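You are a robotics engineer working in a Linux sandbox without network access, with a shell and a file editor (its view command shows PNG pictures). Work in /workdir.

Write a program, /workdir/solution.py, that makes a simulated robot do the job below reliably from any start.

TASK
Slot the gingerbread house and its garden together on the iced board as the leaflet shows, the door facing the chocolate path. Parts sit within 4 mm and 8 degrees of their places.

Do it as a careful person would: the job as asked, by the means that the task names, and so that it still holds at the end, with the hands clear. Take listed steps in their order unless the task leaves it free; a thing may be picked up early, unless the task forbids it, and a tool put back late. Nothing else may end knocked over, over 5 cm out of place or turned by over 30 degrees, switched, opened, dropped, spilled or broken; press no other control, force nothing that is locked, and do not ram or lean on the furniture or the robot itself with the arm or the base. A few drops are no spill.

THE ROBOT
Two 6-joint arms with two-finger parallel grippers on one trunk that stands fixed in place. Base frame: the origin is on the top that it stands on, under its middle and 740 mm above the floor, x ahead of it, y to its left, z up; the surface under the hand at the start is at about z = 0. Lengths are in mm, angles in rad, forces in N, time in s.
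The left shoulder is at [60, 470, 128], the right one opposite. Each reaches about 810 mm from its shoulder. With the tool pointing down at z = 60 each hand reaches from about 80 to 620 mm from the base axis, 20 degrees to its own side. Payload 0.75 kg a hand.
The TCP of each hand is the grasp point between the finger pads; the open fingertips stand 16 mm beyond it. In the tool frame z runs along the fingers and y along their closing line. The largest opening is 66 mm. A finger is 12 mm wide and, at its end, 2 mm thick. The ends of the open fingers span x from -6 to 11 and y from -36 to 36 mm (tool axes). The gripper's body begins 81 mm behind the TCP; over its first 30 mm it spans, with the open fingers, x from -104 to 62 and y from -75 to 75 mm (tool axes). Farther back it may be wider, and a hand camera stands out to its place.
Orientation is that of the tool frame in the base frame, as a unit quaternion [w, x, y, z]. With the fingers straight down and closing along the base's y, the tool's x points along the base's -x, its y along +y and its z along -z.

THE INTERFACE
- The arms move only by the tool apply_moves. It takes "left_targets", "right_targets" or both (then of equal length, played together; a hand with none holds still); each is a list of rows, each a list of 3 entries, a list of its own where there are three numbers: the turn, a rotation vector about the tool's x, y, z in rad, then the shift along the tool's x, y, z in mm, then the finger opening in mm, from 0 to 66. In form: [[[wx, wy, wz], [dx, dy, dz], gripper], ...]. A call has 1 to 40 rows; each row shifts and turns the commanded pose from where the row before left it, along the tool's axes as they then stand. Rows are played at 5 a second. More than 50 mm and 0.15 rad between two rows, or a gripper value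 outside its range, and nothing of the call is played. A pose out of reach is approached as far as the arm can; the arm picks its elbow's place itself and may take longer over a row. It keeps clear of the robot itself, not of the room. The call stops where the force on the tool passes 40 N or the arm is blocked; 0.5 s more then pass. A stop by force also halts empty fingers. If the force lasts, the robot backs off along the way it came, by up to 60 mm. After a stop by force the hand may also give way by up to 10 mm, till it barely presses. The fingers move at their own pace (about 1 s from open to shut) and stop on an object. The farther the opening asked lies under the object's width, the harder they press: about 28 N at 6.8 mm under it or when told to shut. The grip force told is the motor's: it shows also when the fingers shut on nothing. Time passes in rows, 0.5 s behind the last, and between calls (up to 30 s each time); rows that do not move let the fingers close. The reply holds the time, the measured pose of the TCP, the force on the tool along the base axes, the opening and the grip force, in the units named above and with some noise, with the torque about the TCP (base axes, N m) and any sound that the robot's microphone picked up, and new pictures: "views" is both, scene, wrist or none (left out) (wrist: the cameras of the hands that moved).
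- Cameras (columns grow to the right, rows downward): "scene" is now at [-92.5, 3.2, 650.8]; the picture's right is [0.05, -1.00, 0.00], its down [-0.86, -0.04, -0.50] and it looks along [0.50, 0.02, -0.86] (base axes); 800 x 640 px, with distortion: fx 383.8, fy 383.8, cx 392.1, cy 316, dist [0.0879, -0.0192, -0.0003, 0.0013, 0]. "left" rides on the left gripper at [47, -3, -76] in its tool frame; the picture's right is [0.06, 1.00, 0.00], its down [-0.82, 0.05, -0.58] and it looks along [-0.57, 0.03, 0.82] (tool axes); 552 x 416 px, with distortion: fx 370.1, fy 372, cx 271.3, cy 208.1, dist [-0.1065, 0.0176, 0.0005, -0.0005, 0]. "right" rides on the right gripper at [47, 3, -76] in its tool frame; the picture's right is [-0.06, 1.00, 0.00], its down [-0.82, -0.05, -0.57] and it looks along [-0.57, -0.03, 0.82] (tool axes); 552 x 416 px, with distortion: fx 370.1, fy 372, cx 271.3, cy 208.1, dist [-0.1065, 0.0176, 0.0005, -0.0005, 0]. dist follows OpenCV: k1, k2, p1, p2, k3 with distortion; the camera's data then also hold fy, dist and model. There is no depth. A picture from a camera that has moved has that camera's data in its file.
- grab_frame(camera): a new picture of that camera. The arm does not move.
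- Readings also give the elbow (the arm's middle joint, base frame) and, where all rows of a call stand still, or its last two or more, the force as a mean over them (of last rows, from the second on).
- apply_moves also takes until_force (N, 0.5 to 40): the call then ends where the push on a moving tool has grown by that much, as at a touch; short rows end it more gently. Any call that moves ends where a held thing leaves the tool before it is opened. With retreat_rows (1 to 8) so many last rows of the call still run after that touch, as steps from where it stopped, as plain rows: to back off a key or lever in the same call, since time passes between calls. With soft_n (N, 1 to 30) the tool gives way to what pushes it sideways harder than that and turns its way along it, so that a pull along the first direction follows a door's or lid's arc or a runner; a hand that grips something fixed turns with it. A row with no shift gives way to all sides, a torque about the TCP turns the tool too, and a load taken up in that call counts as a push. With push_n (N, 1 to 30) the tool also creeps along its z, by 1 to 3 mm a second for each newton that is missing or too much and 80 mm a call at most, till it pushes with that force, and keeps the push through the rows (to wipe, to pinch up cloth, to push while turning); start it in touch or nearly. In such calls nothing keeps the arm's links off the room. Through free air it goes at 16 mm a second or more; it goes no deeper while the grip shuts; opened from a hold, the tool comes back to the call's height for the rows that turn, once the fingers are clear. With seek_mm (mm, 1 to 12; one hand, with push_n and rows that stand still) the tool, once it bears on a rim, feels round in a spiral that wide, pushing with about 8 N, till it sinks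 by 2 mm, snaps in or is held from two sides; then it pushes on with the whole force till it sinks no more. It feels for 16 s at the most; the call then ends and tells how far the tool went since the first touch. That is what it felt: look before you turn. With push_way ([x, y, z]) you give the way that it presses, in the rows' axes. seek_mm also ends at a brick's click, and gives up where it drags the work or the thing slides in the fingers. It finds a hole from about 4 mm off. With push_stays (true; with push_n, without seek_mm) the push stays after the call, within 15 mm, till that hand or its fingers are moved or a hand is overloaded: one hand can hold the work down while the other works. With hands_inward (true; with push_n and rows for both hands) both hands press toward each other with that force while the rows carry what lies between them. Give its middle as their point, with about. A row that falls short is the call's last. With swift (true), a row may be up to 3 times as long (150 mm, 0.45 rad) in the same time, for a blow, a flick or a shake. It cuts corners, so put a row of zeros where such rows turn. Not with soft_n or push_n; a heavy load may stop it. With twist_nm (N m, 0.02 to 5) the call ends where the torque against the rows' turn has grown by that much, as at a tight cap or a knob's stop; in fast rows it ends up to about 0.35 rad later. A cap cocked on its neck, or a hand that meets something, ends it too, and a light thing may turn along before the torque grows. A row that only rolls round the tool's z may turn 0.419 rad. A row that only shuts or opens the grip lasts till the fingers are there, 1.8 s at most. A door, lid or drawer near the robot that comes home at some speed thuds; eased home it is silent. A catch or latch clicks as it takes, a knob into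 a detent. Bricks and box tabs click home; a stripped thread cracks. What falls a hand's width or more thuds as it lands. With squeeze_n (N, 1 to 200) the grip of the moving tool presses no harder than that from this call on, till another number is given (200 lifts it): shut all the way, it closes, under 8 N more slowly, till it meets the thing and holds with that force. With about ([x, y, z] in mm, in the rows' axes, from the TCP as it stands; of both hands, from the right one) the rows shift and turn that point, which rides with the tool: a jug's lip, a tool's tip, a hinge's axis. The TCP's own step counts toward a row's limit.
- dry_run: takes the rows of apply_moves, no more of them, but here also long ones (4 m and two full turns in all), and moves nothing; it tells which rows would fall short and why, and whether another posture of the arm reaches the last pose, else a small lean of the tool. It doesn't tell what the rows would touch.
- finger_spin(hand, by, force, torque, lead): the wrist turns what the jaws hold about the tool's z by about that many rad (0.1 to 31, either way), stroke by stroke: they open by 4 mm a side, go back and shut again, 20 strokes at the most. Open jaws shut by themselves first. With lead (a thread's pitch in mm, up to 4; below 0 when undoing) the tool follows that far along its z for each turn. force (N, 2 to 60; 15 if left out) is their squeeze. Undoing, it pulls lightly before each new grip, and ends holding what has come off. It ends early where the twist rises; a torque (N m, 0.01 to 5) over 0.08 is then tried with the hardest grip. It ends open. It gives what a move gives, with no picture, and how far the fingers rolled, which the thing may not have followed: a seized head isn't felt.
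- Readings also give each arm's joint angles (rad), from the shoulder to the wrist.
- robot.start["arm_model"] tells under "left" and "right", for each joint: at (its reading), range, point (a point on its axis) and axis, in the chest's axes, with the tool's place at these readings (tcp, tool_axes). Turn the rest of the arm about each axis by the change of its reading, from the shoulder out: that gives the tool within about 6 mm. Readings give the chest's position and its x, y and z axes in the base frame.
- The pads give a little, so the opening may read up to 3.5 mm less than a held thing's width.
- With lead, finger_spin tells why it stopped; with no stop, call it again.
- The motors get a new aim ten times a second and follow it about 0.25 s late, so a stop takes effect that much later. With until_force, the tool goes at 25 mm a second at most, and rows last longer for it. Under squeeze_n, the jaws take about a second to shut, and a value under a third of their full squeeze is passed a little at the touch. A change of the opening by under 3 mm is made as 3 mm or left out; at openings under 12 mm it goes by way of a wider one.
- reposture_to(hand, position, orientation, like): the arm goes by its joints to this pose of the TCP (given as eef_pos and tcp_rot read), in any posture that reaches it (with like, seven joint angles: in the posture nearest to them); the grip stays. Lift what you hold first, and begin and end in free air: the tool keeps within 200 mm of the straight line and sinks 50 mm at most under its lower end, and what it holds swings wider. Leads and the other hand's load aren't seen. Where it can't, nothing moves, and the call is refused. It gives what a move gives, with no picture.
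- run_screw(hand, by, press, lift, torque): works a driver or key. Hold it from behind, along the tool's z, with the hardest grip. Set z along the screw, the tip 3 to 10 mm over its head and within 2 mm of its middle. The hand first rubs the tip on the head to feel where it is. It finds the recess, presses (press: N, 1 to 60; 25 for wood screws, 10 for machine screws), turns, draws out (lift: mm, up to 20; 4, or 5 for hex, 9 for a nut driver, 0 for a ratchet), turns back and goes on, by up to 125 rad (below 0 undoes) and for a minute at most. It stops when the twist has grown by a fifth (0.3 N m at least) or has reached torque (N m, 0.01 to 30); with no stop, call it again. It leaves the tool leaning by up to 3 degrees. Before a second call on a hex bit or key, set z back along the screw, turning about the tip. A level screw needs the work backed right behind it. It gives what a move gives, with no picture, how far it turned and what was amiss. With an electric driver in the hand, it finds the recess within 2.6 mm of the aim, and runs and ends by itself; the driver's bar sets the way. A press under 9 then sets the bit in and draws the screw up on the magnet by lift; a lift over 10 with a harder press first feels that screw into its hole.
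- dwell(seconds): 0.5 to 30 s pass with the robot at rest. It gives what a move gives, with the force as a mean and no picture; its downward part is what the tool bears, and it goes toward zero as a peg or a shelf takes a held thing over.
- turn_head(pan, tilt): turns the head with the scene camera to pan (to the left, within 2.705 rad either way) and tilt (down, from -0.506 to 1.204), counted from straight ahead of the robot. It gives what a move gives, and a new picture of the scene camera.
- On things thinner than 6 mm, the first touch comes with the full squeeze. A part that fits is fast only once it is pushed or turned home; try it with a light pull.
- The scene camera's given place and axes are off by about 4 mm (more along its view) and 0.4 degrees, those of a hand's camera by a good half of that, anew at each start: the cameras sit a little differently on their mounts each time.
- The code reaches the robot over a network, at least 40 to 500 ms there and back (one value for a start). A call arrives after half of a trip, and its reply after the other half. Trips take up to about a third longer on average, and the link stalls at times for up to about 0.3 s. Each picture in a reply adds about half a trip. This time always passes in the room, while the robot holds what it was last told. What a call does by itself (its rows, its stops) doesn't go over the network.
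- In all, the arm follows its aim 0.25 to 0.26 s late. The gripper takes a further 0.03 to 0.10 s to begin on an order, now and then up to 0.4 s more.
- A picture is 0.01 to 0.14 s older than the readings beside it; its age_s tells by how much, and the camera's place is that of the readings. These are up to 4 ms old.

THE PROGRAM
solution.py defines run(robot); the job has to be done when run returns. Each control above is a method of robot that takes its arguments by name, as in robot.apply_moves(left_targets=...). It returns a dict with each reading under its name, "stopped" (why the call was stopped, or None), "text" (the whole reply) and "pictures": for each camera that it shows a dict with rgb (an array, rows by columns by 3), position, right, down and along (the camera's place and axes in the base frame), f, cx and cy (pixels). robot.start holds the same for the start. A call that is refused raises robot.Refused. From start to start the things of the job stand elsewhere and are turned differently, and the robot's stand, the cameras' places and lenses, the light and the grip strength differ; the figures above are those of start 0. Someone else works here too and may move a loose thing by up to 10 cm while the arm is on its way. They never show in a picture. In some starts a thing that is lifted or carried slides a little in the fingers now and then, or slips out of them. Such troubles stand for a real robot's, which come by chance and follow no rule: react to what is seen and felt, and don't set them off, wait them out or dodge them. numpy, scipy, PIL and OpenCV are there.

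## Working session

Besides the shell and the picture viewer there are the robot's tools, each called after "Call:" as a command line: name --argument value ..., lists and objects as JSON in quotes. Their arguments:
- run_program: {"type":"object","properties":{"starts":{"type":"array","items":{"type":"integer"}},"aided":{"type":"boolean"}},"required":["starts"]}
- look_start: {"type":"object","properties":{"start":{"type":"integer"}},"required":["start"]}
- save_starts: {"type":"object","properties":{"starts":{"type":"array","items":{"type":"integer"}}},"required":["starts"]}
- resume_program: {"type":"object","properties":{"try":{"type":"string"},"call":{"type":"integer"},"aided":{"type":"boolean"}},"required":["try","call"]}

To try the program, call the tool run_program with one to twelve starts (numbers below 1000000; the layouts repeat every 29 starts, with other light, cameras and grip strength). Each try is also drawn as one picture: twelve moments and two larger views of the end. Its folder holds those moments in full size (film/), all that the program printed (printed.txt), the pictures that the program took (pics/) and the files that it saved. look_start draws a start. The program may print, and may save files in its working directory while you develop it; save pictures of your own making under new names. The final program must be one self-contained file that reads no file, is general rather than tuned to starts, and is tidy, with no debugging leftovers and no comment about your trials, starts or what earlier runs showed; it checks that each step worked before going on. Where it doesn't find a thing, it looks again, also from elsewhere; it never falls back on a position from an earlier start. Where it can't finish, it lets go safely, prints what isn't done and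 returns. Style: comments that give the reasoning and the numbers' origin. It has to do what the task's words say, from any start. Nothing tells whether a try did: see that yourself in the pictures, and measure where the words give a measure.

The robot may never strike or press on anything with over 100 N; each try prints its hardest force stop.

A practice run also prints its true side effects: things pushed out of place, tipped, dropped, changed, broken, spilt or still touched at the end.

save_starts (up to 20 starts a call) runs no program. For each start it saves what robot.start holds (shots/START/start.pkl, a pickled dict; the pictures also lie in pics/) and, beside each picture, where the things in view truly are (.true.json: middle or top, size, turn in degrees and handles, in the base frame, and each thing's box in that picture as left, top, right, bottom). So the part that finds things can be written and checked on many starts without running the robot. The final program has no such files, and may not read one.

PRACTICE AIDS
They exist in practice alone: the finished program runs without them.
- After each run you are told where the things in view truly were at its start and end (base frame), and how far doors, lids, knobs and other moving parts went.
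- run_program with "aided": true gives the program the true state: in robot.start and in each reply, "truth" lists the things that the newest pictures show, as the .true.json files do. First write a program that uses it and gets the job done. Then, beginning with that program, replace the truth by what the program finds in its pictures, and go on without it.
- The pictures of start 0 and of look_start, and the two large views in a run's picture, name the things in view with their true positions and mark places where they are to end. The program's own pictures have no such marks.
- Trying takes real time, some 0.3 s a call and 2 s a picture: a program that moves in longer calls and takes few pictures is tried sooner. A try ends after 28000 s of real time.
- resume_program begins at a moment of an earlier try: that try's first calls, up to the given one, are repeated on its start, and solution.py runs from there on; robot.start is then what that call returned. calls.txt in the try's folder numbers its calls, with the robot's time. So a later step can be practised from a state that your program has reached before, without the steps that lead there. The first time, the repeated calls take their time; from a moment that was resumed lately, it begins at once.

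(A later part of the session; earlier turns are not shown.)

```bash
cd /workdir && cat src/50_arm.py src/40_room.py
```

```text
# --------------------------------------------------------------------------- moving

SQUEEZE = 7.9       # N; under 8 N the fingers close slowly, and the small biscuits crack at a little over 20
LEVER = np.array([450., 450, 350, 150, 200, 80])        # about how far each joint moves the hand, in mm per rad
BAND_SPREAD = np.array([6, 14, 10, 6, 8, 6]) / 1000     # how much the dead band varies with posture and load


def extent(side, a, b):
    """How far the tool shifts and turns from joint angles a to b, at its fastest rate."""
    T = forward(side, np.linspace(a, b, 9))
    steps = inverse(T[:-1]) @ T[1:]
    return 8 * norm(steps[:, :3, 3]).max(), max(8 * norm(turn_of(steps)).max(), np.abs(b - a).max())


def dead_band(q):
    """By how much a joint's aim has to lead it before it gives way, backward and forward. This is
    friction as the readings show it, lopsided by the weight that shoulder and elbow carry."""
    reach = UPPER_ARM[0] * np.cos(q[1]) + UPPER_ARM[2] * np.sin(q[1]) + FOREARM * np.sin(q[1] + q[2])
    return np.array([[-3.2, -0.095 * reach, -12.5, -3, -4, -3], [3.2, -3, 0.5, 3, 4.3, 2.5]]) / 1000


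class Arm:
    """One arm. Its true joint angles q are the motors' plus offsets that calibration finds."""

    def __init__(self, robot, side, both):
        self.robot, self.side, self.both = robot, side, both
        self.lens = robot.start["pictures"][side]
        self.camera = self.mount = inverse(read_tool(robot.start, side)) @ camera_pose(self.lens)
        self.offset, self.opening = np.zeros(6), 66.0
        self.load = self.grip = None
        self.margin = 35.0      # till it is calibrated, the hand may be 25 mm from where it is read
        self.read(robot.start)
        self.aim, self.band = self.motors, dead_band(self.q)

    def read(self, reply):
        self.motors = read_joints(reply, self.side)
        self.gap, self.squeeze = reply[self.side + "_finger_gap"], reply[self.side + "_finger_force"]
        self.q = self.motors + self.offset
        self.T = forward(self.side, self.q)

    def solids(self):
        return arm_solids(self.side, self.q, self.gap + 5 * bool(self.load))       # the fingers' roots spread under load

    def clearance(self, q, solids):
        cargo = None if self.load is None else apply(self.load.local, self.load.shape.skin)
        return clearance(self.side, q, self.gap + 2 if self.load else self.opening, solids, cargo)

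    def held_by(self):
        """The grip as it has turned out, in an array of one."""
        grips = np.array([self.grip])
        grips["T"], grips["cost"] = inverse(self.load.local), 0
        return grips

    def call(self, control, **arguments):
        try:
            reply = control(**arguments)
        except self.robot.Refused as refusal:
            raise Trouble(f"a move was refused: {refusal}") from refusal
        for arm in self.both:
            arm.read(reply)
        return reply

    def rezero(self):
        """Rows count from the commanded pose, which no reading tells and which drifts by a millimetre
        every few hundred rows. This sets it anew, to where the joints rest; if refused, it stays as it is."""
        aim = self.motors + dead_band(self.q).mean(0)
        T = forward(self.side, aim)
        x, y, z, w = Rotation.from_matrix(T[:3, :3]).as_quat()
        with contextlib.suppress(Trouble):
            self.call(self.robot.reposture_to, hand=self.side, position=T[:3, 3].tolist(), orientation=[w, x, y, z],
                      like=np.insert(aim * JOINT_SIGN[self.side], 2, 0).tolist())
            self.aim, self.band = aim, dead_band(self.q)

    def play(self, aims, **options):
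        """Commands these motor angles, one in each row."""
        for chunk in np.array_split(aims, 1 + (len(aims) - 1) // 40):
            T = forward(self.side, np.vstack([self.aim, chunk]))
            rows = [[turn_of(step).round(8).tolist(), step[:3, 3].round(6).tolist(), self.opening]
                    for step in inverse(T[:-1]) @ T[1:]]
            reply = self.call(self.robot.apply_moves, **{self.side + "_targets": rows}, **options)
            self.aim = chunk[-1]
            if reply["stopped"] or "out of reach" in reply["text"]:
                self.aim = self.motors
                self.rezero()
                raise Trouble(f"the {self.side} arm stopped: {reply['stopped'] or 'out of reach'}")
        return reply

    def rest(self, rows, **options):
        """Aims at the middle of the dead band, where the joints do not creep."""
        return self.play([self.motors + self.band.mean(0)] * rows, **options)

    def set_opening(self, opening):
        if abs(opening - self.opening) > 0.1:
            self.rest(1)
            self.opening = float(opening)
            self.play([self.aim], squeeze_n=SQUEEZE)
            self.call(self.robot.dwell, seconds=1)

    def grasp(self, width):
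        """The fingers close in steps of 3 mm till they press hard enough, and on biscuit one step too many
        doubles the force. So they first stop 1.9 mm short of the part, which may take some tries:
        from there one step barely touches it and the next gives the squeeze."""
        wide = self.opening
        for attempt in range(10):
            self.set_opening(width + 1.9)
            if abs(self.gap - self.opening) < 0.52 or self.squeeze > 3:
                break
            self.set_opening(wide - attempt % 3 * 0.6)
        self.set_opening(0)

    def travel(self, path):
        """Follows straight lines in joint space, at up to 150 mm/s, easing into each corner."""
        aims = []
        for a, b in zip(path, path[1:]):
            distance, turn = extent(self.side, a, b)
            count = int(max(distance / 30, turn / 0.12)) + 3
            pace = np.minimum(np.minimum(np.arange(count) + 1, count - np.arange(count)), 3)
            forward_share = np.clip(0.5 + (b - a) / 0.04, 0, 1)
            for q in a + np.outer(np.cumsum(pace) / pace.sum(), b - a):
                back, ahead = dead_band(q)
                aims.append(q - self.offset + back + (ahead - back) * forward_share)
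        self.play(aims + aims[-1:])
        self.band = dead_band(self.q)

    def miss(self, goal, point):
        return apply(goal, point) - apply(self.T, point)

    def askew(self, goal):
        return norm(turn_of(inverse(self.T) @ goal)) / DEG

    def nudge(self, goal, point, way, play):
        """One small step toward a tool pose. The robot ignores turns under about 0.6 degrees, so while the
        tool is within play degrees, the three big joints alone keep point (tool axes) on its line along way."""
        step = solve_joints(self.side, goal) - self.q
        J = jacobian(self.side, self.q)
        J[:3] += np.cross(J[3:].T, self.T[:3, :3] @ point).T
        if self.askew(goal) < play:
            miss = self.miss(goal, point)
            onward = (miss @ way) * way
            step = np.linalg.solve(J, np.r_[onward, 0, 0, 0])
            step[:3] += np.linalg.solve(J[:3, :3], miss - onward)
        step /= max(np.abs(step).max() / 0.07, norm(J[:3] @ step) / 15, 1)
        moving, side = np.abs(step) * (norm(J[:3].T) + 60) > 0.3, ((step > 0).astype(int), np.arange(6))
        self.play([self.motors + step * moving + np.where(moving, self.band[side], self.band.mean(0))])
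        # The lead that is left over hints at the right one for the next step that way.
        self.band[side] += 0.4 * moving * (self.aim - self.motors - self.band[side])
        self.band = np.clip(self.band, dead_band(self.q) - BAND_SPREAD, dead_band(self.q) + BAND_SPREAD)

    def settle(self, goal, point, way):
        """Brings point near to its goal, above all across way, the direction in which it will go on."""
        if norm(self.miss(goal, point)) > 10 or self.askew(goal) > 3:
            self.travel([self.q, solve_joints(self.side, goal)])
        self.rezero()
        for _ in range(6):
            miss = self.miss(goal, point)
            if norm(np.cross(miss, way)) < 1.5 and abs(miss @ way) < 3 and self.askew(goal) < 1.2:
                break
            self.nudge(goal, point, way, 0.7)

    def slide(self, goal, point, way, pace, entry=np.inf):
        """Goes along way to goal in steps of pace mm, keeping point on its line, and tells how far short it ended.
        Something has to find its way in entry mm before the goal, so it waits there till it is lined up.
        The arm yields about 3.6 N a mm; giving up after three steps in vain limits the push to some 15 N."""
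        stalls = waits = 0
        for _ in range(int(2 * abs(self.miss(goal, point) @ way) / pace) + 20):
            miss = self.miss(goal, point)
            left = miss @ way
            if left < 0.6 or stalls == 3:
                break
            step = min(left, max(left / 3, 2.0), 2.0 if stalls else pace)
            if left > entry and left - step < entry + 2.5:
                lined_up = norm(np.cross(miss, way)) < 0.6 + 0.08 * waits and self.askew(goal) < 1 + 0.1 * waits
                step = min(left, 4.5) if lined_up and left < entry + 4.5 else left - entry - 2.5
                waits += 1
            self.nudge(shift((step - left) * way) @ goal, point, way, 0.7 if left > entry else 1.5)
            made = left - self.miss(goal, point) @ way
            stalls = (stalls + 1) * (made < 0.3 * step and (step >= 2 or left < entry))
        if stalls:
            self.band = dead_band(self.q)
        return self.miss(goal, point) @ way


# --------------------------------------------------------------------------- the room

class Kind:
    """What is known of one sort of part: its shape, how it can rest, and where it can be pinched.
    A pinch is a point, the line along which the fingers close, the width there and a cost."""

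    def __init__(self, shape, faces=(), pinches=(), rests=(np.eye(4), FLAT), stable=None, twin_sides=True, red_spot=None):
        self.shape, self.rests, self.stable = shape, rests, stable or rests       # it is set down in the stable ones only
        self.can_lie, self.foot = np.ptp(shape.skin[:, 1]) < 10, np.ptp(shape.skin[shape.skin[:, 2] < 10, 0])
        self.heft = np.prod(np.sort(np.ptp(shape.skin, axis=0))[1:]) / 12000       # about 1 for a wall
        self.spot, self.colour = (shape.middle(), BROWN) if red_spot is None else (np.array(red_spot), RED)
        self.turns = spin(Z, [0, 180] if twin_sides else [0])
        self.pinches = [((x, 0, z), Y, 8.0, 0.0) for x, z in faces] + list(pinches)

    def lies(self, T):
        return self.can_lie and abs(T[2, 2]) < 0.7


def both_sides(*points):
    return [(sense * x, z) for x, z in points for sense in (-1, 1)]


def across(x, z, width):
    """A pinch on the rim, for a part that lies flat. It holds less surely than one on the faces."""
    return (x, 0, z), X, width, 1.5


GABLE_GRIPS = dict(faces=[(0, 98), (0, 85)] + both_sides((22, 84), (42, 66), (52, 50), (28, 12)),
                   pinches=[across(-57.3, 28, 15.4), across(57.3, 28, 15.4)])
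KINDS = {
    "wall": Kind(wall_shape(), [(0, 74), (0, 60), (0, 16)] + both_sides((20, 72), (45, 30)),
                 [across(-53.3, 60, 17.4), across(53.3, 60, 17.4)]),
    "door gable": Kind(gable_shape(True), **GABLE_GRIPS),
    "window gable": Kind(gable_shape(False), **GABLE_GRIPS),
    "roof panel": Kind(roof_shape(), rests=[np.eye(4), spin(Y, 155), spin(Y, -158)], stable=[np.eye(4)], twin_sides=False,
                       pinches=[((50, 0, z), rot(Z, angle * DEG) @ X, 20, cost)
                                for angle in range(0, 180, 30) for z, cost in ((17, 0), (20, 0.5))]
                       + [((x, y, 4), Z, 8, 3) for x, y in ((16, 0), (76, 0), (46, -55), (46, 55))]),
    "chimney": Kind(chimney_shape(), rests=[np.eye(4), FLAT, spin(Y, 90), spin(X, 180)],
                    stable=[np.eye(4), FLAT, spin(Y, 90)],
                    pinches=[((0, 0, z), way, width, 0) for z in (30, 22) for way, width in ((Y, 28), (X, 38))]),
    "tree": Kind(tree_shape(), [(0, 76), (0, 54), (0, 32), (0, 11)], [across(0, 10, 24)]),
    "man": Kind(man_shape(), [(0, 78), (0, 58), (0, 42), (0, 10)], [across(0, 46, 24.6), across(0, 79, 24.6)]),
    "snowman": Kind(snowman_shape(), [(0, 78), (0, 62), (0, 36), (0, 12)], [across(0, 34, 41.6), across(0, 62, 29.6)]),
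    "lollipop": Kind(lollipop_shape(), red_spot=(0, 0, 58), stable=[FLAT],
                     rests=[spin(X, lean) @ spin(Z, roll) for lean in range(40, 125, 16) for roll in range(0, 180, 30)],
                     pinches=[((x, 0, 60), Y, 9, abs(x) / 12) for x in (0, -12, 12)]
                     + [((0, 0, 58), rot(Y, angle * DEG) @ X, 30, 0.7 + abs(angle) / 60) for angle in (-45, -22, 0, 22, 45)]
                     + [((0, 0, z), rot(Z, angle * DEG) @ X, 6.5, cost)
                        for angle in (0, 15, 45, 90, 135, 165) for z, cost in ((33, 0.7), (15, 1.5))]),
    "fence": Kind(fence_shape(), [(0, 33), (0, 12)] + both_sides((20, 30)), [((0, 0, 25), Z, 50, 1.5)]),
}

# The kit comes packed: which part stands in which slot (x, y) of the rack and the tray.
RACK_SLOTS = [("wall", 0, -100), ("wall", 0, -50), ("door gable", 0, 0), ("window gable", 0, 50),
              ("snowman", 120, -100), ("man", 120, -50), ("tree", 120, 0), ("tree", 120, 50)]
TRAY_SLOTS = [("fence", 0, 0), ("fence", 0, 50)]
TRAY_HOLES = [(-32, -57), (20, -57)]
SLOT_FLOOR = 8.0
LOOSE = ["roof panel", "roof panel", "chimney", "lollipop", "lollipop"]
TABLE = (60, 620, -560, 560)        # the part of the table that the hands can work on
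FOUND = 0.42                        # support from which a thing counts as seen; plain wood gives 0.1 to 0.3


class Place:
    """Where a part belongs, in the board's axes. It goes in along its own z, from depth mm up; entry mm
    before the end, point (its own axes) has to find the way. Anchors are the places and spots that it sits on."""

    def __init__(self, name, T, depth=SLOT_DEPTH, point=(0, 0, 0), anchors=(), entry=None, flat=False):
        self.name, self.T, self.point, self.anchors = name, T, np.array(point, float), anchors
        self.depth, self.entry, self.flat, self.part = depth, entry or depth, flat, None

    def up(self, goal):
        return Z if self.flat else goal[:3, 2]

    def ready(self):
        return all(anchor.part for anchor, _ in self.anchors)

    def goal(self, board):
        """Its pose in the room, moved along with the anchors: they have some play in their own slots."""
        if not self.anchors or not self.ready():
            return board.T @ self.T
        spots = np.array([spot for _, spot in self.anchors], float)
        moved = np.array([apply(place.part.local @ inverse(place.T), spot) for place, spot in self.anchors])
        span, middle = spots[1] - spots[0], spots.mean(0)
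        turn = np.cross(span, moved[1] - moved[0])[2] / (span @ span)
        return board.T @ pose(rot(Z, turn), (*moved.mean(0)[:2], middle[2])) @ shift(-middle) @ self.T

    def miss(self, part, board):
        """How far the part is from this place: mm at its middle or its foot, and degrees."""
        errors = inverse(board.T @ self.T) @ part.T @ part.kind.turns
        error = errors[norm(turn_of(errors)).argmin()]
        points = np.array([part.shape.middle(), self.point])
        return norm(apply(error, points) - points).max(), norm(turn_of(error)) / DEG

    def done(self, board):
        return self.part is not None and np.less(self.miss(self.part, board), (4, 8)).all()


def leaflet_steps():
    """The leaflet's nine steps. The slots were measured on the board, which they are marked out on."""
    def in_slots(name, *spots, yaw=0):
        return [Place(name, level(x, y, BOARD_TOP - SLOT_DEPTH, yaw)) for x, y in spots]

    walls = in_slots("wall", (-45, 35), (45, 35), yaw=90)
    gables = [Place(name, level(0, y, BOARD_TOP), 80, (0, 0, 40), [(wall, (wall.T[0, 3], y, 80)) for wall in walls], 42)
              for name, y in (("door gable", -5), ("window gable", 75))]
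    roofs = [Place("roof panel", level(0, 35, BOARD_TOP + APEX, yaw) @ spin(Y, SLOPE) @ shift(X), 16, (30, 0, 0),
                   [(gable, (x, gable.T[1, 3], 130)) for gable in gables]) for yaw, x in ((0, 30), (180, -30))]
    chimney = Place("chimney", level(0, 35, 142.6), 10, (0, 0, 5), [(roof, (0, y, 148)) for roof, y in zip(roofs, (-35, 105))])
    return [walls, gables, roofs, [chimney], in_slots("tree", (-116, 60), (116, 60)),
            in_slots("man", (-112, -45)) + in_slots("snowman", (112, -45)),
            in_slots("lollipop", (-36, -75), (36, -75)), in_slots("fence", (-98, -100), (98, -100))]


class Part(Thing):
    def __init__(self, name, T=np.eye(4), parent=None):
        super().__init__(name, KINDS[name].shape, T, parent)
        self.kind, self.place, self.known = KINDS[name], None, False

    def holder(self):
        return self.parent if isinstance(self.parent, Arm) else None


class Room:
    """Where everything is thought to be."""

    def __init__(self):
        self.board, self.leaflet = Thing("board", board_shape()), Thing("leaflet", leaflet_shape())
        self.rack = Thing("rack", stand_shape(-78, 163, -131, 76))
        self.tray = Thing("tray", stand_shape(-57, 198, -161, 71))
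        self.fittings, self.rough = [], set()       # those found so far, and those seen only from afar
        self.slots = [(name, level(x, y, SLOT_FLOOR), stand) for stand, slots in
                      ((self.rack, RACK_SLOTS), (self.tray, TRAY_SLOTS)) for name, x, y in slots]
        self.parts = [Part(*slot) for slot in self.slots] + [Part(name) for name in LOOSE]
        self.steps = leaflet_steps()
        self.places = list(itertools.chain(*self.steps))
        self.slots += [(place.name, place.T, self.board) for place in self.places]
        self.slots += [("lollipop", level(x, y, SLOT_FLOOR, yaw), self.tray) for x, y in TRAY_HOLES for yaw in range(0, 180, 15)]

    def things(self, *without):
        return [thing for thing in self.fittings + [p for p in self.parts if p.known] if thing not in without]

    def put_in_order(self):
        """Within a step the place farther from the tray goes first, so that the nearer one can serve as a stopover."""
        self.places = [place for step in self.steps
                       for place in sorted(step, key=lambda place: -(self.board.T @ place.T)[:2, 3].sum())]

    def forerunners(self, place):
        """The parts that will be built in before this place's turn."""
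        return [Part(other.name, self.board.T @ other.T) for other in self.places[:self.places.index(place)]]

    def free_slots(self, part):
        """Where the part can stand in the garden for a while; a round hole takes it at any turn."""
        stops = []
        for place in self.places:
            slack = KINDS[place.name].foot - part.kind.foot
            if place.name == part.name == "lollipop":
                stops += list(place.T @ spin(Z, np.arange(0, 180, 30)))
            elif not place.anchors and part.kind.can_lie and part.kind.foot > 20 and -1 < slack < 30:
                spare = max(round(slack / 2) - 3, 0)
                stops += [place.T @ shift(along * X) for along in {0, -spare, spare}]
        stops = np.reshape(stops, (-1, 4, 4))
        stops = stops[overlap(part.shape, shift(SLOT_DEPTH * Z) @ self.board.T @ stops, self.things(part, self.board)) < -3]
        return [Place(part.name, T) for T in stops]

    def in_the_way(self, part):
        """Whether a loose part lies on the board or so near that the garden would hem it in."""
        near = gaps(apply(part.T, part.shape.skin)[None], 0, self.board.solids())[0] < 30
        return bool(part.holder()) or near and part.kind.lies(part.T)

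    def relief(self, without):
        """A function for the height of what lies under points: a stand, the board, a flat part or the table."""
        xs, ys = np.arange(TABLE[0] - 90, TABLE[1] + 90, 2), np.arange(TABLE[2] - 90, TABLE[3] + 90, 2)
        heights = np.zeros((len(xs), len(ys)))
        for thing in self.things(without, self.leaflet):
            points = apply(thing.T, thing.shape.skin)
            if points[:, 2].max() < 50:
                top = np.median(points[points[:, 2] > np.median(points[:, 2]) - 0.1, 2])
                cover = np.zeros(heights.shape, np.uint8)
                cv2.fillConvexPoly(cover, cv2.convexHull(np.int32((points[:, 1::-1] - (ys[0], xs[0])) / 2)), 1)
                heights = np.maximum(heights, cv2.erode(cover, np.ones((5, 5))) * top)
        limit = np.array(heights.shape) - 1
        return lambda at: heights[tuple(np.moveaxis(np.clip((at[..., :2] - (xs[0], ys[0])) / 2, 0, limit).astype(int), -1, 0))]

    def suspects(self, view):
        """Patches of biscuit brown or sweet red that nothing known accounts for, largest first: points 15 mm over the table."""
        patches = view.discounting(self.things()).patches([BROWN, RED])
        _, _, sizes, middles = cv2.connectedComponentsWithStats(cv2.morphologyEx(patches, cv2.MORPH_CLOSE, np.ones((3, 3))))
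        rays = np.column_stack([(middles - view.centre) / view.focal, np.ones(len(middles))]) @ view.T[:3, :3].T
        depths = (15 - view.T[2, 3]) / np.minimum(rays[:, 2], -1e-3)
        points, areas = view.T[:3, 3] + rays * depths[:, None], sizes[:, cv2.CC_STAT_AREA] * (depths / view.focal[0]) ** 2
        # A sweet on a wall covers some 40 square mm, a lollipop's disc 250 to 700.
        keep = (areas > 130) & (points[:, :2] > TABLE[::2]).all(1) & (points[:, :2] < TABLE[1::2]).all(1)
        keep &= ~hidden(points - 30 * X, view.T[:3, 3], self.leaflet.solids(), 0)
        keep[0] = False
        return points[keep][np.argsort(-areas[keep])]

    def pick(self, part, arm):
        self.lose(part)
        part.ride(arm)
        part.known, arm.load = True, part

    def lose(self, part):
        if part.place:
            part.place.part = part.place = None
        part.ride(None)
        part.known = False

    def note(self, part):
        """Notes what a part that is at rest rides on, and the place that it sits in."""
        self.lose(part)
        part.known = True
        for stand in (self.board, self.rack, self.tray):
            if stand.shape.solids[0][0].distance(apply(inverse(stand.T), part.middle() * (1, 1, 0))) < 1:
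                part.ride(stand)
        for place in self.places:
            if place.name == part.name and not place.part and np.less(place.miss(part, self.board), (15, 20)).all():
                part.place, place.part = place, part

    def group(self, thing):
        """A fitting with all that rides on it as one thing, and the other things."""
        members = [thing] + [part for part in self.parts if part.parent is thing]
        return Thing(thing.name, joined(members, thing.T), thing.T), self.things(*members)

    def refit(self, views, thing):
        """Follows a small shift of a fitting, and tells if it was seen."""
        group, others = self.group(thing)
        seen = locate(views, group, others, Doubt(group, group.T, (3, 3, 0.05), (0.02, 0.02, 1))) > FOUND
        if seen:
            thing.T = flattened(group.T)
        return seen

    def seek_fitting(self, views, thing, spots, yaws):
        """Seeks a fitting at all these spots and turns, and tells if it was seen."""
        group, others = self.group(thing)
        poses = (shift(spots)[:, None] @ spin(Z, yaws)).reshape(-1, 4, 4)
        seen = hunt([view.discounting(others) for view in views], group, others, poses, (4, 4, 1), (0.2, 0.2, 2), 8) > 0.3
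        if seen:
            thing.T = flattened(group.T)
        return seen

    def find_fitting(self, view, thing):
        """Finds the board, the leaflet or a stand in an overview, and tells if its place is known.
        A stand is told by what it carries; when it is empty, it no longer matters."""
        riders, stand = [part for part in self.parts if part.parent is thing], thing in (self.rack, self.tray)
        if thing in self.fittings and (self.refit([view], thing) or stand and not riders):
            return True
        step = 4.5 if stand else 8.5
        spots = grid(np.arange(TABLE[0], TABLE[1] + 60, step), np.arange(*TABLE[2:], step), [0])
        if stand:
            spots = spots[view.discounting(self.group(thing)[1]).near_patch(spots + 30 * Z, BROWN, 20)]
        if self.seek_fitting([view], thing, spots, np.arange(0, 360, 5) if thing is self.board else np.arange(-135, -44, 3.5)):
            self.fittings += [thing] * (thing not in self.fittings)
            self.rough.add(thing)
            for part in riders:
                part.known = True
        return thing in self.fittings

    def find_part(self, views, part, near, radius):
        """Seeks a part within radius of near, in any way that it can have come to rest, and tells its score."""
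        views, ground, kind = [view.discounting(self.things(part)) for view in views], self.relief(part), part.kind

        def plausible(points):
            return np.all([view.near_patch(points, kind.colour, 10 if kind.can_lie else 22) for view in views], 0)

        spots = grid(*2 * [np.arange(-radius, radius, 4)], [0]) + (*near[:2], 0)
        spots = spots[np.any([plausible(spots + height * Z) for height in (5, 20, 35, 50, 65)], 0)]
        poses = [np.array([part.T] + [stand.T @ T for name, T, stand in self.slots if name == part.name])]
        for turned in (spin(Z, np.arange(0, 360, 9))[:, None] @ np.array(kind.rests) @ shift(-kind.spot)).reshape(-1, 4, 4):
            feet = spots[:, None] + apply(turned, part.shape.skin[::1 + len(part.shape.skin) // 30])
            settled = spots + Z * (ground(feet) - feet[..., 2]).max(1)[:, None]
            poses.append(shift(settled) @ turned)
        poses = np.concatenate(poses)
        return hunt(views, part, self.things(part), poses[plausible(apply(poses, kind.spot))], 2.5, 6, 11)
```

```bash
cd /workdir && cat dev/c2.py dev/c3.py dev/mm.py dev/lib.py dev/suffix.py; ./py dev/c3.py 058_start3 1305-1330
```

```text
from lib import *
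np.set_printoptions(precision=1)
d=sorted(glob.glob('runs/'+sys.argv[1]+'*'))[-1];C=pickle.load(open(d+'/calls.pkl','rb'))
for r in sys.argv[2:]:
    a,b=map(int,r.split('-'));f=sorted(glob.glob(d+'/dbg/%04d_*pin*.pkl'%a))[-1];S=pickle.load(open(f,'rb'));s=S['state']
    room=Room();room.board.T=s['fit'][0][0];i=S['part'];local,owner=s['parts'][i][:2];side=('left','right')[owner-5];name=room.parts[i].name
    T=forward(side,s['arms'][owner-5]['q'])@local
    place=min((p for p in room.places if p.name==name),key=lambda p:norm((room.board.T@p.T)[:3,3]-T[:3,3]));G=room.board.T@place.T
    print(name,side,'slot x axis',G[:3,0])
    for n,sd,_,q,m,aim,gap,f,*sq in C:
        if a<=n<=b and sd==side:
            E=min((inverse(G)@forward(side,q)@local@t for t in room.parts[i].kind.turns),key=lambda e:norm(turn_of(e)))
            print(n,apply(E,place.point)-place.point,turn_of(E)/DEG,f)
from lib import *
np.set_printoptions(precision=1)
d=sorted(glob.glob('runs/'+sys.argv[1]+'*'))[-1];C=pickle.load(open(d+'/calls.pkl','rb'));names=dict((int(l.split()[0]),l.split()[-1]) for l in open(d+'/calls.txt'))
for r in sys.argv[2:]:
    a,b=map(int,r.split('-'))
    for n,sd,_,q,m,aim,gap,f,sq in C:
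        if a<=n<=b: T=forward(sd,q);print(n,sd[0],names.get(n,'')[:5],apply(T,PINCH),T[:3,2].round(2)*10,'gap',gap,sq,'f',f)
from lib import *
ims=[cv2.imread(f)[...,::-1] for k in sys.argv[2:] for f in sorted(glob.glob('runs/%s*/dbg/%s*.jpg'%(sys.argv[1],k)))]
w=max(i.shape[1] for i in ims);montage(ims,max(1,1700//w))
import sys,pickle,glob,time,json
sys.path.insert(0,'/workdir/dev')
for f in sorted(glob.glob('/workdir/src/[1-8]*.py')): exec(compile(open(f).read(),f,'exec'))
np.set_printoptions(suppress=True,linewidth=200,precision=2)
def overlay(view,things,others=None,s=2,crop=None,robot=False):
    im=cv2.resize(view.rgb,None,fx=s,fy=s,interpolation=cv2.INTER_CUBIC)
    for t in things:
        m=view.visible_marks(t,others if others is not None else things)
        if not len(m): continue
        uv,n,_=view.edges(m,t.T);off,cl=view.match(m,uv,n,2)
        for p,o,c in zip(uv,off,cl):
            col=(0,255,0) if c>0 and abs(o)<.8 else (255,255,0) if c>0 else (255,0,255)
            cv2.circle(im,tuple(np.round(((p+.5)*s-.5)*8).astype(int)),8,col,-1,cv2.LINE_AA,3)
    if robot:
        g=grid(np.arange(0,view.size[0],6),np.arange(0,view.size[1],6));P=np.c_[(g-view.centre)/view.focal,np.ones(len(g))]*900
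        for p in g[hidden(P,np.zeros(3),view.robot,1.5)]: cv2.circle(im,tuple((p*s).astype(int)),1,(0,160,255),-1)
    if crop is not None:
        c=view.pixels(apply(inverse(view.T),crop[0]))*s;w,h=crop[1:]
        im=cv2.getRectSubPix(im,(w,h),(float(round(c[0]))+.5*(w%2==0),float(round(c[1]))+.5*(h%2==0)))
    return im
def montage(ims,n,path='/workdir/tmp/m.png'):
    h=max(i.shape[0] for i in ims);w=max(i.shape[1] for i in ims)
    ims=[cv2.copyMakeBorder(i,0,h-i.shape[0],0,w-i.shape[1],0) for i in ims]
    ims+=[ims[0]*0]*(-len(ims)%n)
    cv2.imwrite(path,np.vstack([np.hstack(ims[i:i+n]) for i in range(0,len(ims),n)])[...,::-1])
def label(im,t):
    im=im.copy();cv2.putText(im,t,(4,16),0,.5,(0,0,0),3);cv2.putText(im,t,(4,16),0,.5,(255,255,0),1);return im
def logview(l):
    side=l['side'];p=l['o']['pictures'][side];o=l['o']
    rs=hand_solids(l['T'],o[side+'_finger_gap'])
    rs=hand_solids(l['Tc']@inverse(camera_pose(p))@read_tool(o,side),o[side+'_finger_gap'])
    if l.get('holder') is not None: rs+=hand_solids(l['holder'],o[('left' if side=='right' else 'right')+'_finger_gap'])
    return View(p,l['Tc'].copy(),rs)
def truth_of(o):
    t=o['truth'];return t['things'] if isinstance(t,dict) else t

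LEAF={0:(517,-199,-85),1:(527,-233,-87),2:(516,-236,-90),3:(526,-259,-87),4:(518,-231,-91),5:(514,-301,-86),6:(533,-308,-85),7:(505,-293,-91),8:(513,-254,-96),9:(535,-297,-88),10:(492,-294,-91),11:(518,-285,-92),12:(523,-273,-87),13:(526,-235,-88),14:(524,-247,-95),15:(497,-262,-89),16:(470,-244,-87),17:(510,-232,-94),18:(519,-269,-94),19:(514,-289,-88),20:(461,-283,-91),21:(526,-224,-92),22:(467,-311,-87),23:(505,-288,-81),24:(502,-281,-98),25:(488,-241,-91),26:(497,-293,-89),27:(525,-224,-87),28:(509,-226,-92)}
def true_room(n):
    tr=json.load(open(f'/workdir/shots/{n}/pics/000_scene.true.json'))['things'];room=Room()
    def named(k): return [t for t in tr if k in t['name']]
    b=named('iced')[0];room.board.T=level(*b['centre'][:2],0,b['yaw'])
    d=named('door')[0];room.rack.T=level(*d['centre'][:2],0,d['yaw'])
    f=min(named('fence'),key=lambda t:t['centre'][0]);room.tray.T=level(*f['centre'][:2],0,f['yaw'])
    x,y,a=LEAF[n];room.leaflet.T=level(x,y,0,a)
    room.fittings=[room.board,room.leaflet,room.rack,room.tray]
    for p,t in zip(room.parts[10:],named('roof')+named('chim')+named('lolli')):
        R=spin(Z,t['yaw'])@spin(X,t['tilt'])
        if p.name=='chimney' and t['tilt']>80 and t['centre'][2]>16: R=spin(Z,t['yaw'])@spin(Y,90)
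        p.T=shift(t['centre'])@R@shift(-p.shape.middle())
    for p in room.parts: p.known=True
    return room
def desc(g):
    return '%s w%.0f z%s x%s b%d c%.1f'%(apply(g['T'],PINCH).round(),g['width'],g['T'][:3,2].round(1),g['T'][:3,0].round(1),g['back'],g['cost'])
def why(room,side,part,P,lift,top=3):
    res=[]
    for g in all_grips(part.kind):
        tool=P@g['T'];qs=solve_joints(side,np.array([tool,tool@shift(-g['back']*Z),shift(lift)@tool]))
        if joint_room(qs[0])<-0.1: continue
        op=np.array([g["width"]+SPARE]*2+[g['width']])
        c=clearance(side,qs,op,solids_of(room.things(part)))
        res.append((min(c.min(),100*joint_room(qs).min()),g,qs,op,c))
    for _,g,qs,op,c in sorted(res,key=lambda r:-r[0])[:top]:
        k=c.argmin();d={t.name:clearance(side,qs[k,None],op[k],t.solids())[0] for t in room.things(part)};d['room']=clearance(side,qs[k,None],op[k],[])[0]-.001
        print('     ',side,desc(g),'gaps',c.round(1),min(d,key=d.get),'room',joint_room(qs).round(2),qs[joint_room(qs).argmin()].round(1))

class FakeRobot: Refused=Exception
_sfx=open('/workdir/dev/suffix.py').read()
exec(_sfx[_sfx.index('def state(b)'):_sfx.index('def keep(')])
def load(pattern):
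    f=sorted(glob.glob('/workdir/runs/'+pattern+'*.pkl'))[-1];d=pickle.load(open(f,'rb'));s=d.get('state',d)
    r=FakeRobot();r.start=pickle.load(open('/workdir/shots/0/start.pkl','rb'));b=Builder(r);restore(b,s)
    for a in b.arms: a.lens=dict(s['lens'][a.side],rgb=np.zeros(s['lens'][a.side]['rgb'],np.uint8))
    vs=[]
    for raw,T,T0,qs in d.get('views',[]):
        v=View(dict(raw,rgb=cv2.imdecode(raw['rgb'],1)),T0,[x for a in qs for x in arm_solids(*a)]);v.T=T;v.T0=T0;vs.append(v)
    return b,vs,d
def dT(A,B,p):
    d=drift(A@inverse(B),p);return '%s %s'%(d[:3],d[3:]/DEG)


# ---- development only
import pickle,time,glob,os,sys,traceback
np.set_printoptions(suppress=True,linewidth=220,precision=1)
CFG=dict(stop_after=None,troubles=4,skip=(),verbose=1)
#CFG
class D: n=0;t=0;t0=time.time();truth=None;depth=0;k=0;shots=[];calls=[]
def P(*a): print('%4d %4.0f %4.0fs'%(D.n,D.t,time.time()-D.t0),' '*D.depth,*a,flush=True)
_call=Arm.call
def call(self,control,**k):
    r=_call(self,control,**k);D.n+=1;D.t=r['t'];D.last=r
    if r.get('truth') and r['pictures']: D.truth=r['truth']['things'] if isinstance(r['truth'],dict) else r['truth']
    D.calls.append((D.n,self.side,control.__name__,self.q.copy(),self.motors.copy(),self.aim.copy(),self.gap,r[self.side+'_ft_force'],self.squeeze))
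    if self.load and self.squeeze>14.5 and not getattr(self,'hard',0): P('HARD',self.side,self.gap,self.squeeze)
    self.hard=self.squeeze>14.5
    if r['stopped'] or 'heard' in r['text'] or 'out of reach' in r['text']: P('!!',self.side,r['stopped'],[l for l in r['text'].split('\n') if 'heard' in l or 'reach' in l],r[self.side+'_ft_force'])
    return r
Arm.call=call
KEY={'wall':'side wall','man':'gingerbread man'}
def vs_truth(part):
    if not D.truth: return ''
    c=[t for t in D.truth if KEY.get(part.name,part.name) in t['name']]
    if not c: return 'no truth'
    t=min(c,key=lambda t:norm(t['centre']-part.middle()))
    return 'est-true %s tilt %.0f/%.0f yaw %.0f/%.0f'%(part.middle()-t['centre'],np.degrees(np.arccos(part.T[2,2])),t['tilt'],np.degrees(np.arctan2(part.T[1,0],part.T[0,0])),t['yaw'])
def draw(view,things,others):
    im=view.rgb.copy()
    for t in things:
        m=view.visible_marks(t,others)
        if not len(m): continue
        uv,n,_=view.edges(m,t.T);off,cl=view.match(m,uv,n,2)
        for p,o,c in zip(uv,off,cl):
            cv2.circle(im,tuple(np.round(p*8).astype(int)),6,(0,255,0) if c>0 and abs(o)<.8 else (255,255,0) if c>0 else (255,0,255),-1,cv2.LINE_AA,3)
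    return im
def state(b):
    r=b.room;fit_=[r.board,r.leaflet,r.rack,r.tray];pl=list(itertools.chain(*r.steps));owners=[None]+fit_+b.arms
    return dict(t=D.t,n=D.n,fit=[(f.T,f in r.fittings) for f in fit_],seat=b.scene_seat,lens={a.side:dict(a.lens,rgb=a.lens['rgb'].shape) for a in b.arms},
        parts=[(p.local,[o is p.parent for o in owners].index(True),p.known,pl.index(p.place) if p.place else None) for p in r.parts],
        arms=[dict({k:getattr(a,k) for k in 'offset camera mount opening grip margin aim band q T gap squeeze motors'.split()},load=r.parts.index(a.load) if a.load else None) for a in b.arms],
        extra={k:v for k,v in b.__dict__.items() if isinstance(v,(int,float,bool,set))})
def restore(b,s):
    r=b.room;fit_=[r.board,r.leaflet,r.rack,r.tray];pl=list(itertools.chain(*r.steps));owners=[None]+fit_+b.arms
    for f,(T,k) in zip(fit_,s['fit']): f.T=T
    r.fittings=[f for f,(T,k) in zip(fit_,s['fit']) if k];b.scene_seat=s['seat'];r.put_in_order()
    for p,(l,o,k,i) in zip(r.parts,s['parts']):
        p.parent,p.local,p.known,p.place=owners[o],l,k,None if i is None else pl[i]
        if i is not None: pl[i].part=p
    for a,d in zip(b.arms,s['arms']):
        a.__dict__.update(d);a.load=None if d['load'] is None else r.parts[d['load']]
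    b.__dict__.update(s['extra'])
def keep(tag,views,things,**more):
    b=D.b;D.k+=1;name='dbg/%04d_%03d_%s'%(D.n,D.k,tag.replace(' ','_'))
    if not views: return
    ims=[draw(v,things,b.room.things()) for v in views];h=max(i.shape[0] for i in ims)
    cv2.imwrite(name+'.jpg',np.hstack([cv2.copyMakeBorder(i,0,h-i.shape[0],0,0,0) for i in ims])[...,::-1])
    pickle.dump(dict(state=state(b),views=[(v.raw,v.T,v.T0,v.qs) for v in views],truth=D.truth,**more),open(name+'.pkl','wb'))
_view=Team.view
def view(self,picture,T):
    v=_view(self,picture,T);v.T0=T;v.qs=[(a.side,a.q,a.gap) for a in self.arms]
    v.raw=dict(picture,rgb=cv2.imencode('.png',picture['rgb'])[1]);return v
Team.view=view
def wrap(cls,name,before=None,after=None,indent=True):
    f=getattr(cls,name) if cls else globals()[name]
    def g(*a,**k):
        x=before(*a,**k) if before else None
        D.depth+=indent
        try: r=f(*a,**k)
        finally: D.depth-=indent
        if after: after(r,x,*a,**k)
        return r
    if cls: setattr(cls,name,g)
    else: globals()[name]=g
def dT(A,B,p):
    d=drift(A@inverse(B),p);return '%s %s'%(d[:3],d[3:]/DEG)
def sup(views,p): return ' '.join('%.2f/%d'%v.support(p,D.b.room.things()) for v in views)
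def a_pin(r,x,b,views,part,*a):
    P('pin',part.name,r,'' if r and sys._getframe(2).f_code.co_name=='measure' else sup(views,part),'moved',dT(part.T,x,part.middle()),vs_truth(part));keep('pin_'+part.name,views,[part],before=x,part=b.room.parts.index(part),args=a)
wrap(Team,'pinpoint',lambda b,v,p,*a:p.T,a_pin)
def a_meas(r,x,b,views,part,place,*a):
    r and P('measured',sup(views,part),'board',sup(views,b.room.board),'off goal',dT(part.T,place.goal(b.room.board),apply(part.T,place.point)),'miss %.1f %.1f'%place.miss(part,b.room.board),'cams',*['%.1f'%norm(drift(v.T@inverse(v.T0),part.middle())[:3]) for v in views])
wrap(Builder,'measure',None,a_meas)
def a_fp(r,x,room,views,part,near,*a):
    P('find',part.name,'%.2f'%r,part.middle(),vs_truth(part),'%.0fs'%(time.time()-x))
    if r>.35: keep('find_'+part.name,views,[part],near=near)
wrap(Room,'find_part',lambda *a:time.time(),a_fp)
wrap(Room,'find_fitting',None,lambda r,x,room,v,t:P('fitting',t.name,r,t.T[:2,3],'%.1f'%(turn_of(t.T)[2]/DEG),'%.2f/%d'%v.support(room.group(t)[0],room.group(t)[1])))
wrap(Room,'lose',lambda room,p:sys._getframe(2).f_code.co_name not in('note','pick') and P('LOSE',p.name),None,0)
def a_adj(r,x,b,s,g):
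    if len(s)%6==0:
        res=np.array([drift(forward(a.side,m+a.offset)@a.camera@seen@inverse(b.room.board.T),b.room.board.middle()) for a,m,seen,w in s])
        P('calib',*[(1000*a.offset,drift(inverse(a.mount)@a.camera,0*X)*np.repeat([1,1000],3)) for a in b.arms],'res',res.std(0)*np.repeat([10,1000],3),b.room.board.T[:2,3])
wrap(Team,'adjust',None,a_adj)
wrap(Team,'identify',lambda b,s:P('identify at',s))
wrap(Room,'seek_fitting',None,lambda r,x,room,v,t,*a:len(v)>1 and (P('seek',t.name,r,t.T[:2,3],sup(v,room.group(t)[0])),keep('seek',v,[p for p in room.parts if p.parent is t])))
def g2s(g): return '%s w%.0f z%s b%d'%(apply(g['T'],PINCH).round(),g['width'],g['T'][:3,2],g['back'])
wrap(None,'find_route',lambda *a:time.time(),lambda r,x,room,part,*a:P('route',part.name,r.side,'%.1f'%r.cost,g2s(r.grip) if r.side else '','' if r.target in (None,a[0]) else ('via',r.target.flat,(room.board.T@r.target.T)[:3,3]),'%.0fs'%(time.time()-x)))
wrap(Builder,'take',lambda b,a,p,g:P('TAKE',a.side,p.name,g2s(g)))
wrap(Builder,'insert',lambda b,a,p:P('INSERT',a.side,p.name,p.T[:3,3]))
wrap(Team,'misplaced',None,lambda r,x,b,v:(P('overview',*['%s %.2f/%d'%(p.name[:3],*s) for p in b.room.parts if p.known and not p.holder() for s in [v.support(p,b.room.things())] if s[1]>20 and s[0]<.4]),r and keep('over',[v],r)))
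wrap(Builder,'recover',lambda b:P('RECOVER'))
wrap(Arm,'slide',lambda a,g,p,w,*r:(D.n,a.miss(g,p)@w),lambda r,x,a,g,p,w,*_:(CFG['verbose'] or r>1.5) and P('slide',a.side,'%.0f in %d, short %.1f, aside %.1f'%(x[1],D.n-x[0],r,norm(np.cross(a.miss(g,p),w))),'f',D.last[a.side+'_ft_force']))
wrap(Arm,'settle',lambda *a:D.n,lambda r,x,a,g,p,w:CFG['verbose'] and P('settle',a.side,D.n-x,a.miss(g,p),'%.1f'%(norm(turn_of(inverse(a.T)@g))/DEG)))
wrap(Arm,'travel',lambda *a:D.t,lambda r,x,a,path:CFG['verbose']>1 and P('travel',a.side,len(path),a.T[:3,3],'err',a.miss(forward(a.side,path[-1]),0*X),'%.0fs'%(D.t-x)))
wrap(Arm,'set_opening',lambda a,o:(a.opening,a.gap,a.squeeze),lambda r,x,a,o:(o==0 and x[0] or x[0]==0 and o) and P('shut' if o==0 else 'open',a.side,'from %.1f/%.0f to %.1f/%.0f'%(*x[1:],a.gap,a.squeeze)))
wrap(Descent,'corner_first',lambda w,a,t:P('corner first %.1f'%t))
wrap(Arm,'rezero',lambda a:a.aim,lambda r,x,a:a.aim is x and P('!! rezero refused'))
class Stop(Exception): pass
def b_adv(b,*a,**k):
    pickle.dump(state(b),open('state_%04d.pkl'%D.n,'wb'))
    if CFG['stop_after'] is not None and sum(p.place is not None for p in b.room.parts)>=CFG['stop_after']: raise Stop
wrap(Builder,'carry',b_adv,None,0)
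wrap(Builder,'lay_down',lambda b,a:P('LAY DOWN',a.side))
wrap(Builder,'shove_tray',lambda b,p:P('SHOVE',p.middle()),lambda r,x,b,p:P('shoved',r,b.room.tray.T[:2,3]))
wrap(Builder,'find_in_hand',lambda b,a:a.load.T,lambda r,x,b,a:P('in hand',r,dT(a.load.T,x,a.T[:3,3])))
_print=print;D.troubles=0
def print(*a,**k):
    _print(*a,**k)
    if a and str(a[0]).startswith('Trying again'):
        D.troubles+=1
        if D.troubles>=CFG['troubles']: raise Stop

def run(robot):
    os.makedirs('dbg',exist_ok=True)
    if robot.start['t']>0:
        for f in sorted(glob.glob('/workdir/runs/*/state_*.pkl'))[::-1]:
            s=pickle.load(open(f,'rb'))
            if abs(s['t']-robot.start['t'])<.01 and norm(s['arms'][0]['motors']-read_joints(robot.start,'left'))<.01: break
        else: print('no state');return
        robot.start['pictures']={k:dict(v,rgb=np.zeros(v['rgb'],np.uint8)) for k,v in s['lens'].items()}
    b=D.b=Builder(robot)
    if robot.start['t']>0:
        print('restored',f);restore(b,s);D.n=s['n'];_s=b.survey
        b.begin=lambda:None
        def once(): b.survey=_s
        b.survey=once
    _f=b.fill;b.fill=lambda p:p.name in CFG['skip'] or _f(p)
    try: b.build();b.withdraw()
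    except Stop: pass
    except Exception: print('\n'.join(l for l in traceback.format_exc().split('\n') if '~' not in l and 'in g' not in l and 'r=f' not in l))
    for pl in itertools.chain(*b.room.steps): print('END',pl.name,pl.part and '%.1f %.1f'%pl.miss(pl.part,b.room.board),end='; ')
    try:
        for pan in (0,): b.overview(pan)
        t=next(t for t in D.truth if 'iced' in t['name']);B=level(*t['centre'][:2],0,t['yaw']);print('\nTRUE',end=' ')
        for pl in itertools.chain(*b.room.steps):
            m=apply(B@pl.T,KINDS[pl.name].shape.middle());c=[t['centre']-m for t in D.truth if KEY.get(pl.name,pl.name) in t['name']]
            e=min(c,key=norm) if c else None;print(pl.name[:4],'?' if e is None else '%.1f'%norm(e) if norm(e)<2 else B[:3,:3].T@e,end='; ')
    except Exception as e: print(repr(e))
    print();P('finished');pickle.dump(D.calls,open('calls.pkl','wb'));print('\n'*3000)
1305 r apply [499.    7.1  97.6] [-0.1  8.9 -4.6] gap 25.5 0.0 f [-6.5, -4.8, 2.9]
1306 r apply [498.9   7.1  97.2] [-0.1  8.9 -4.6] gap 25.5 0.0 f [2.8, 1.6, -0.6]
1307 r apply [498.8   6.7  96.8] [-0.1  8.9 -4.6] gap 65.5 0.0 f [2.6, 1.8, -0.9]
1308 r dwell [498.7   6.7  96.8] [-0.1  8.9 -4.6] gap 65.5 0.1 f [3.4, 1.2, -0.5]
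1309 r apply [498.7   6.7  96.7] [-0.1  8.9 -4.6] gap 65.5 0.0 f [4.3, 1.6, 0.1]
1310 r apply [493.5  19.1 130.8] [ 0.4  7.4 -6.7] gap 65.5 0.0 f [4.6, 3.2, -4.3]
1311 r apply [493.6  18.6 131.1] [ 0.4  7.4 -6.8] gap 65.5 0.0 f [-5.4, -4.7, -3.3]
1312 l apply [463.5 114.5  72.8] [-0.2 -1.3 -9.9] gap 7.4 10.3 f [14.4, -11.5, 0.5]
1313 l repos [463.2 115.1  72.1] [-0.2 -1.3 -9.9] gap 7.4 10.5 f [-1.6, 2.0, -1.7]
1314 l apply [461.7 114.1  73. ] [-0.2 -1.3 -9.9] gap 7.4 10.6 f [13.0, -10.3, -1.4]
1315 l apply [461.3 115.6  67.4] [-0.2 -1.3 -9.9] gap 7.4 10.6 f [1.9, -2.4, 3.5]
1316 l apply [461.4 115.8  62.3] [-0.2 -1.3 -9.9] gap 7.4 9.8 f [3.2, -3.0, 4.6]
1317 l apply [461.6 115.6  60. ] [-0.1 -1.3 -9.9] gap 7.4 10.2 f [3.0, -1.9, 2.9]
1318 l apply [461.5 116.1  56.6] [-0.1 -1.3 -9.9] gap 7.4 10.4 f [5.4, -4.4, 4.7]
1319 l apply [462.1 117.1  59.4] [-0.1 -1.3 -9.9] gap 7.4 10.8 f [14.1, -10.7, 0.1]
1320 l apply [462.2 117.8  59.8] [-0.1 -1.3 -9.9] gap 7.4 10.7 f [13.4, -9.8, -0.7]
1321 l apply [462.3 118.3  58.8] [-0.1 -1.3 -9.9] gap 7.4 10.8 f [1.2, -1.9, 4.1]
1322 l apply [462.  118.2  58.3] [-0.1 -1.3 -9.9] gap 7.4 10.3 f [11.2, -9.0, 3.0]
1323 l apply [461.5 118.1  57.1] [-0.1 -1.3 -9.9] gap 7.4 10.4 f [8.4, -7.9, -4.3]
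1324 l apply [463.  120.3  58.6] [-0.1 -1.4 -9.9] gap 0.0 0.1 f [0.9, -0.8, 0.9]
1325 l repos [462.9 120.7  58.6] [-0.1 -1.3 -9.9] gap 0.0 0.0 f [0.7, -0.4, -0.5]
1326 l apply [461.1 121.9  64.7] [-0.2 -1.3 -9.9] gap 0.0 0.1 f [-1.8, 1.6, -5.5]
1327 l apply [462.7 120.5  67.6] [-0.1 -1.3 -9.9] gap 0.0 0.1 f [-10.8, 10.2, -1.6]
1328 l apply [462.3 120.6  70.9] [-0.2 -1.3 -9.9] gap 0.0 0.1 f [-1.0, 1.1, -6.1]
1329 l apply [463.3 120.3  74.5] [-0.2 -1.3 -9.9] gap 0.0 0.0 f [-2.2, 1.4, -5.9]
1330 l apply [462.8 120.6  76.2] [-0.2 -1.3 -9.9] gap 0.0 0.1 f [-1.0, 0.7, -6.6]
```

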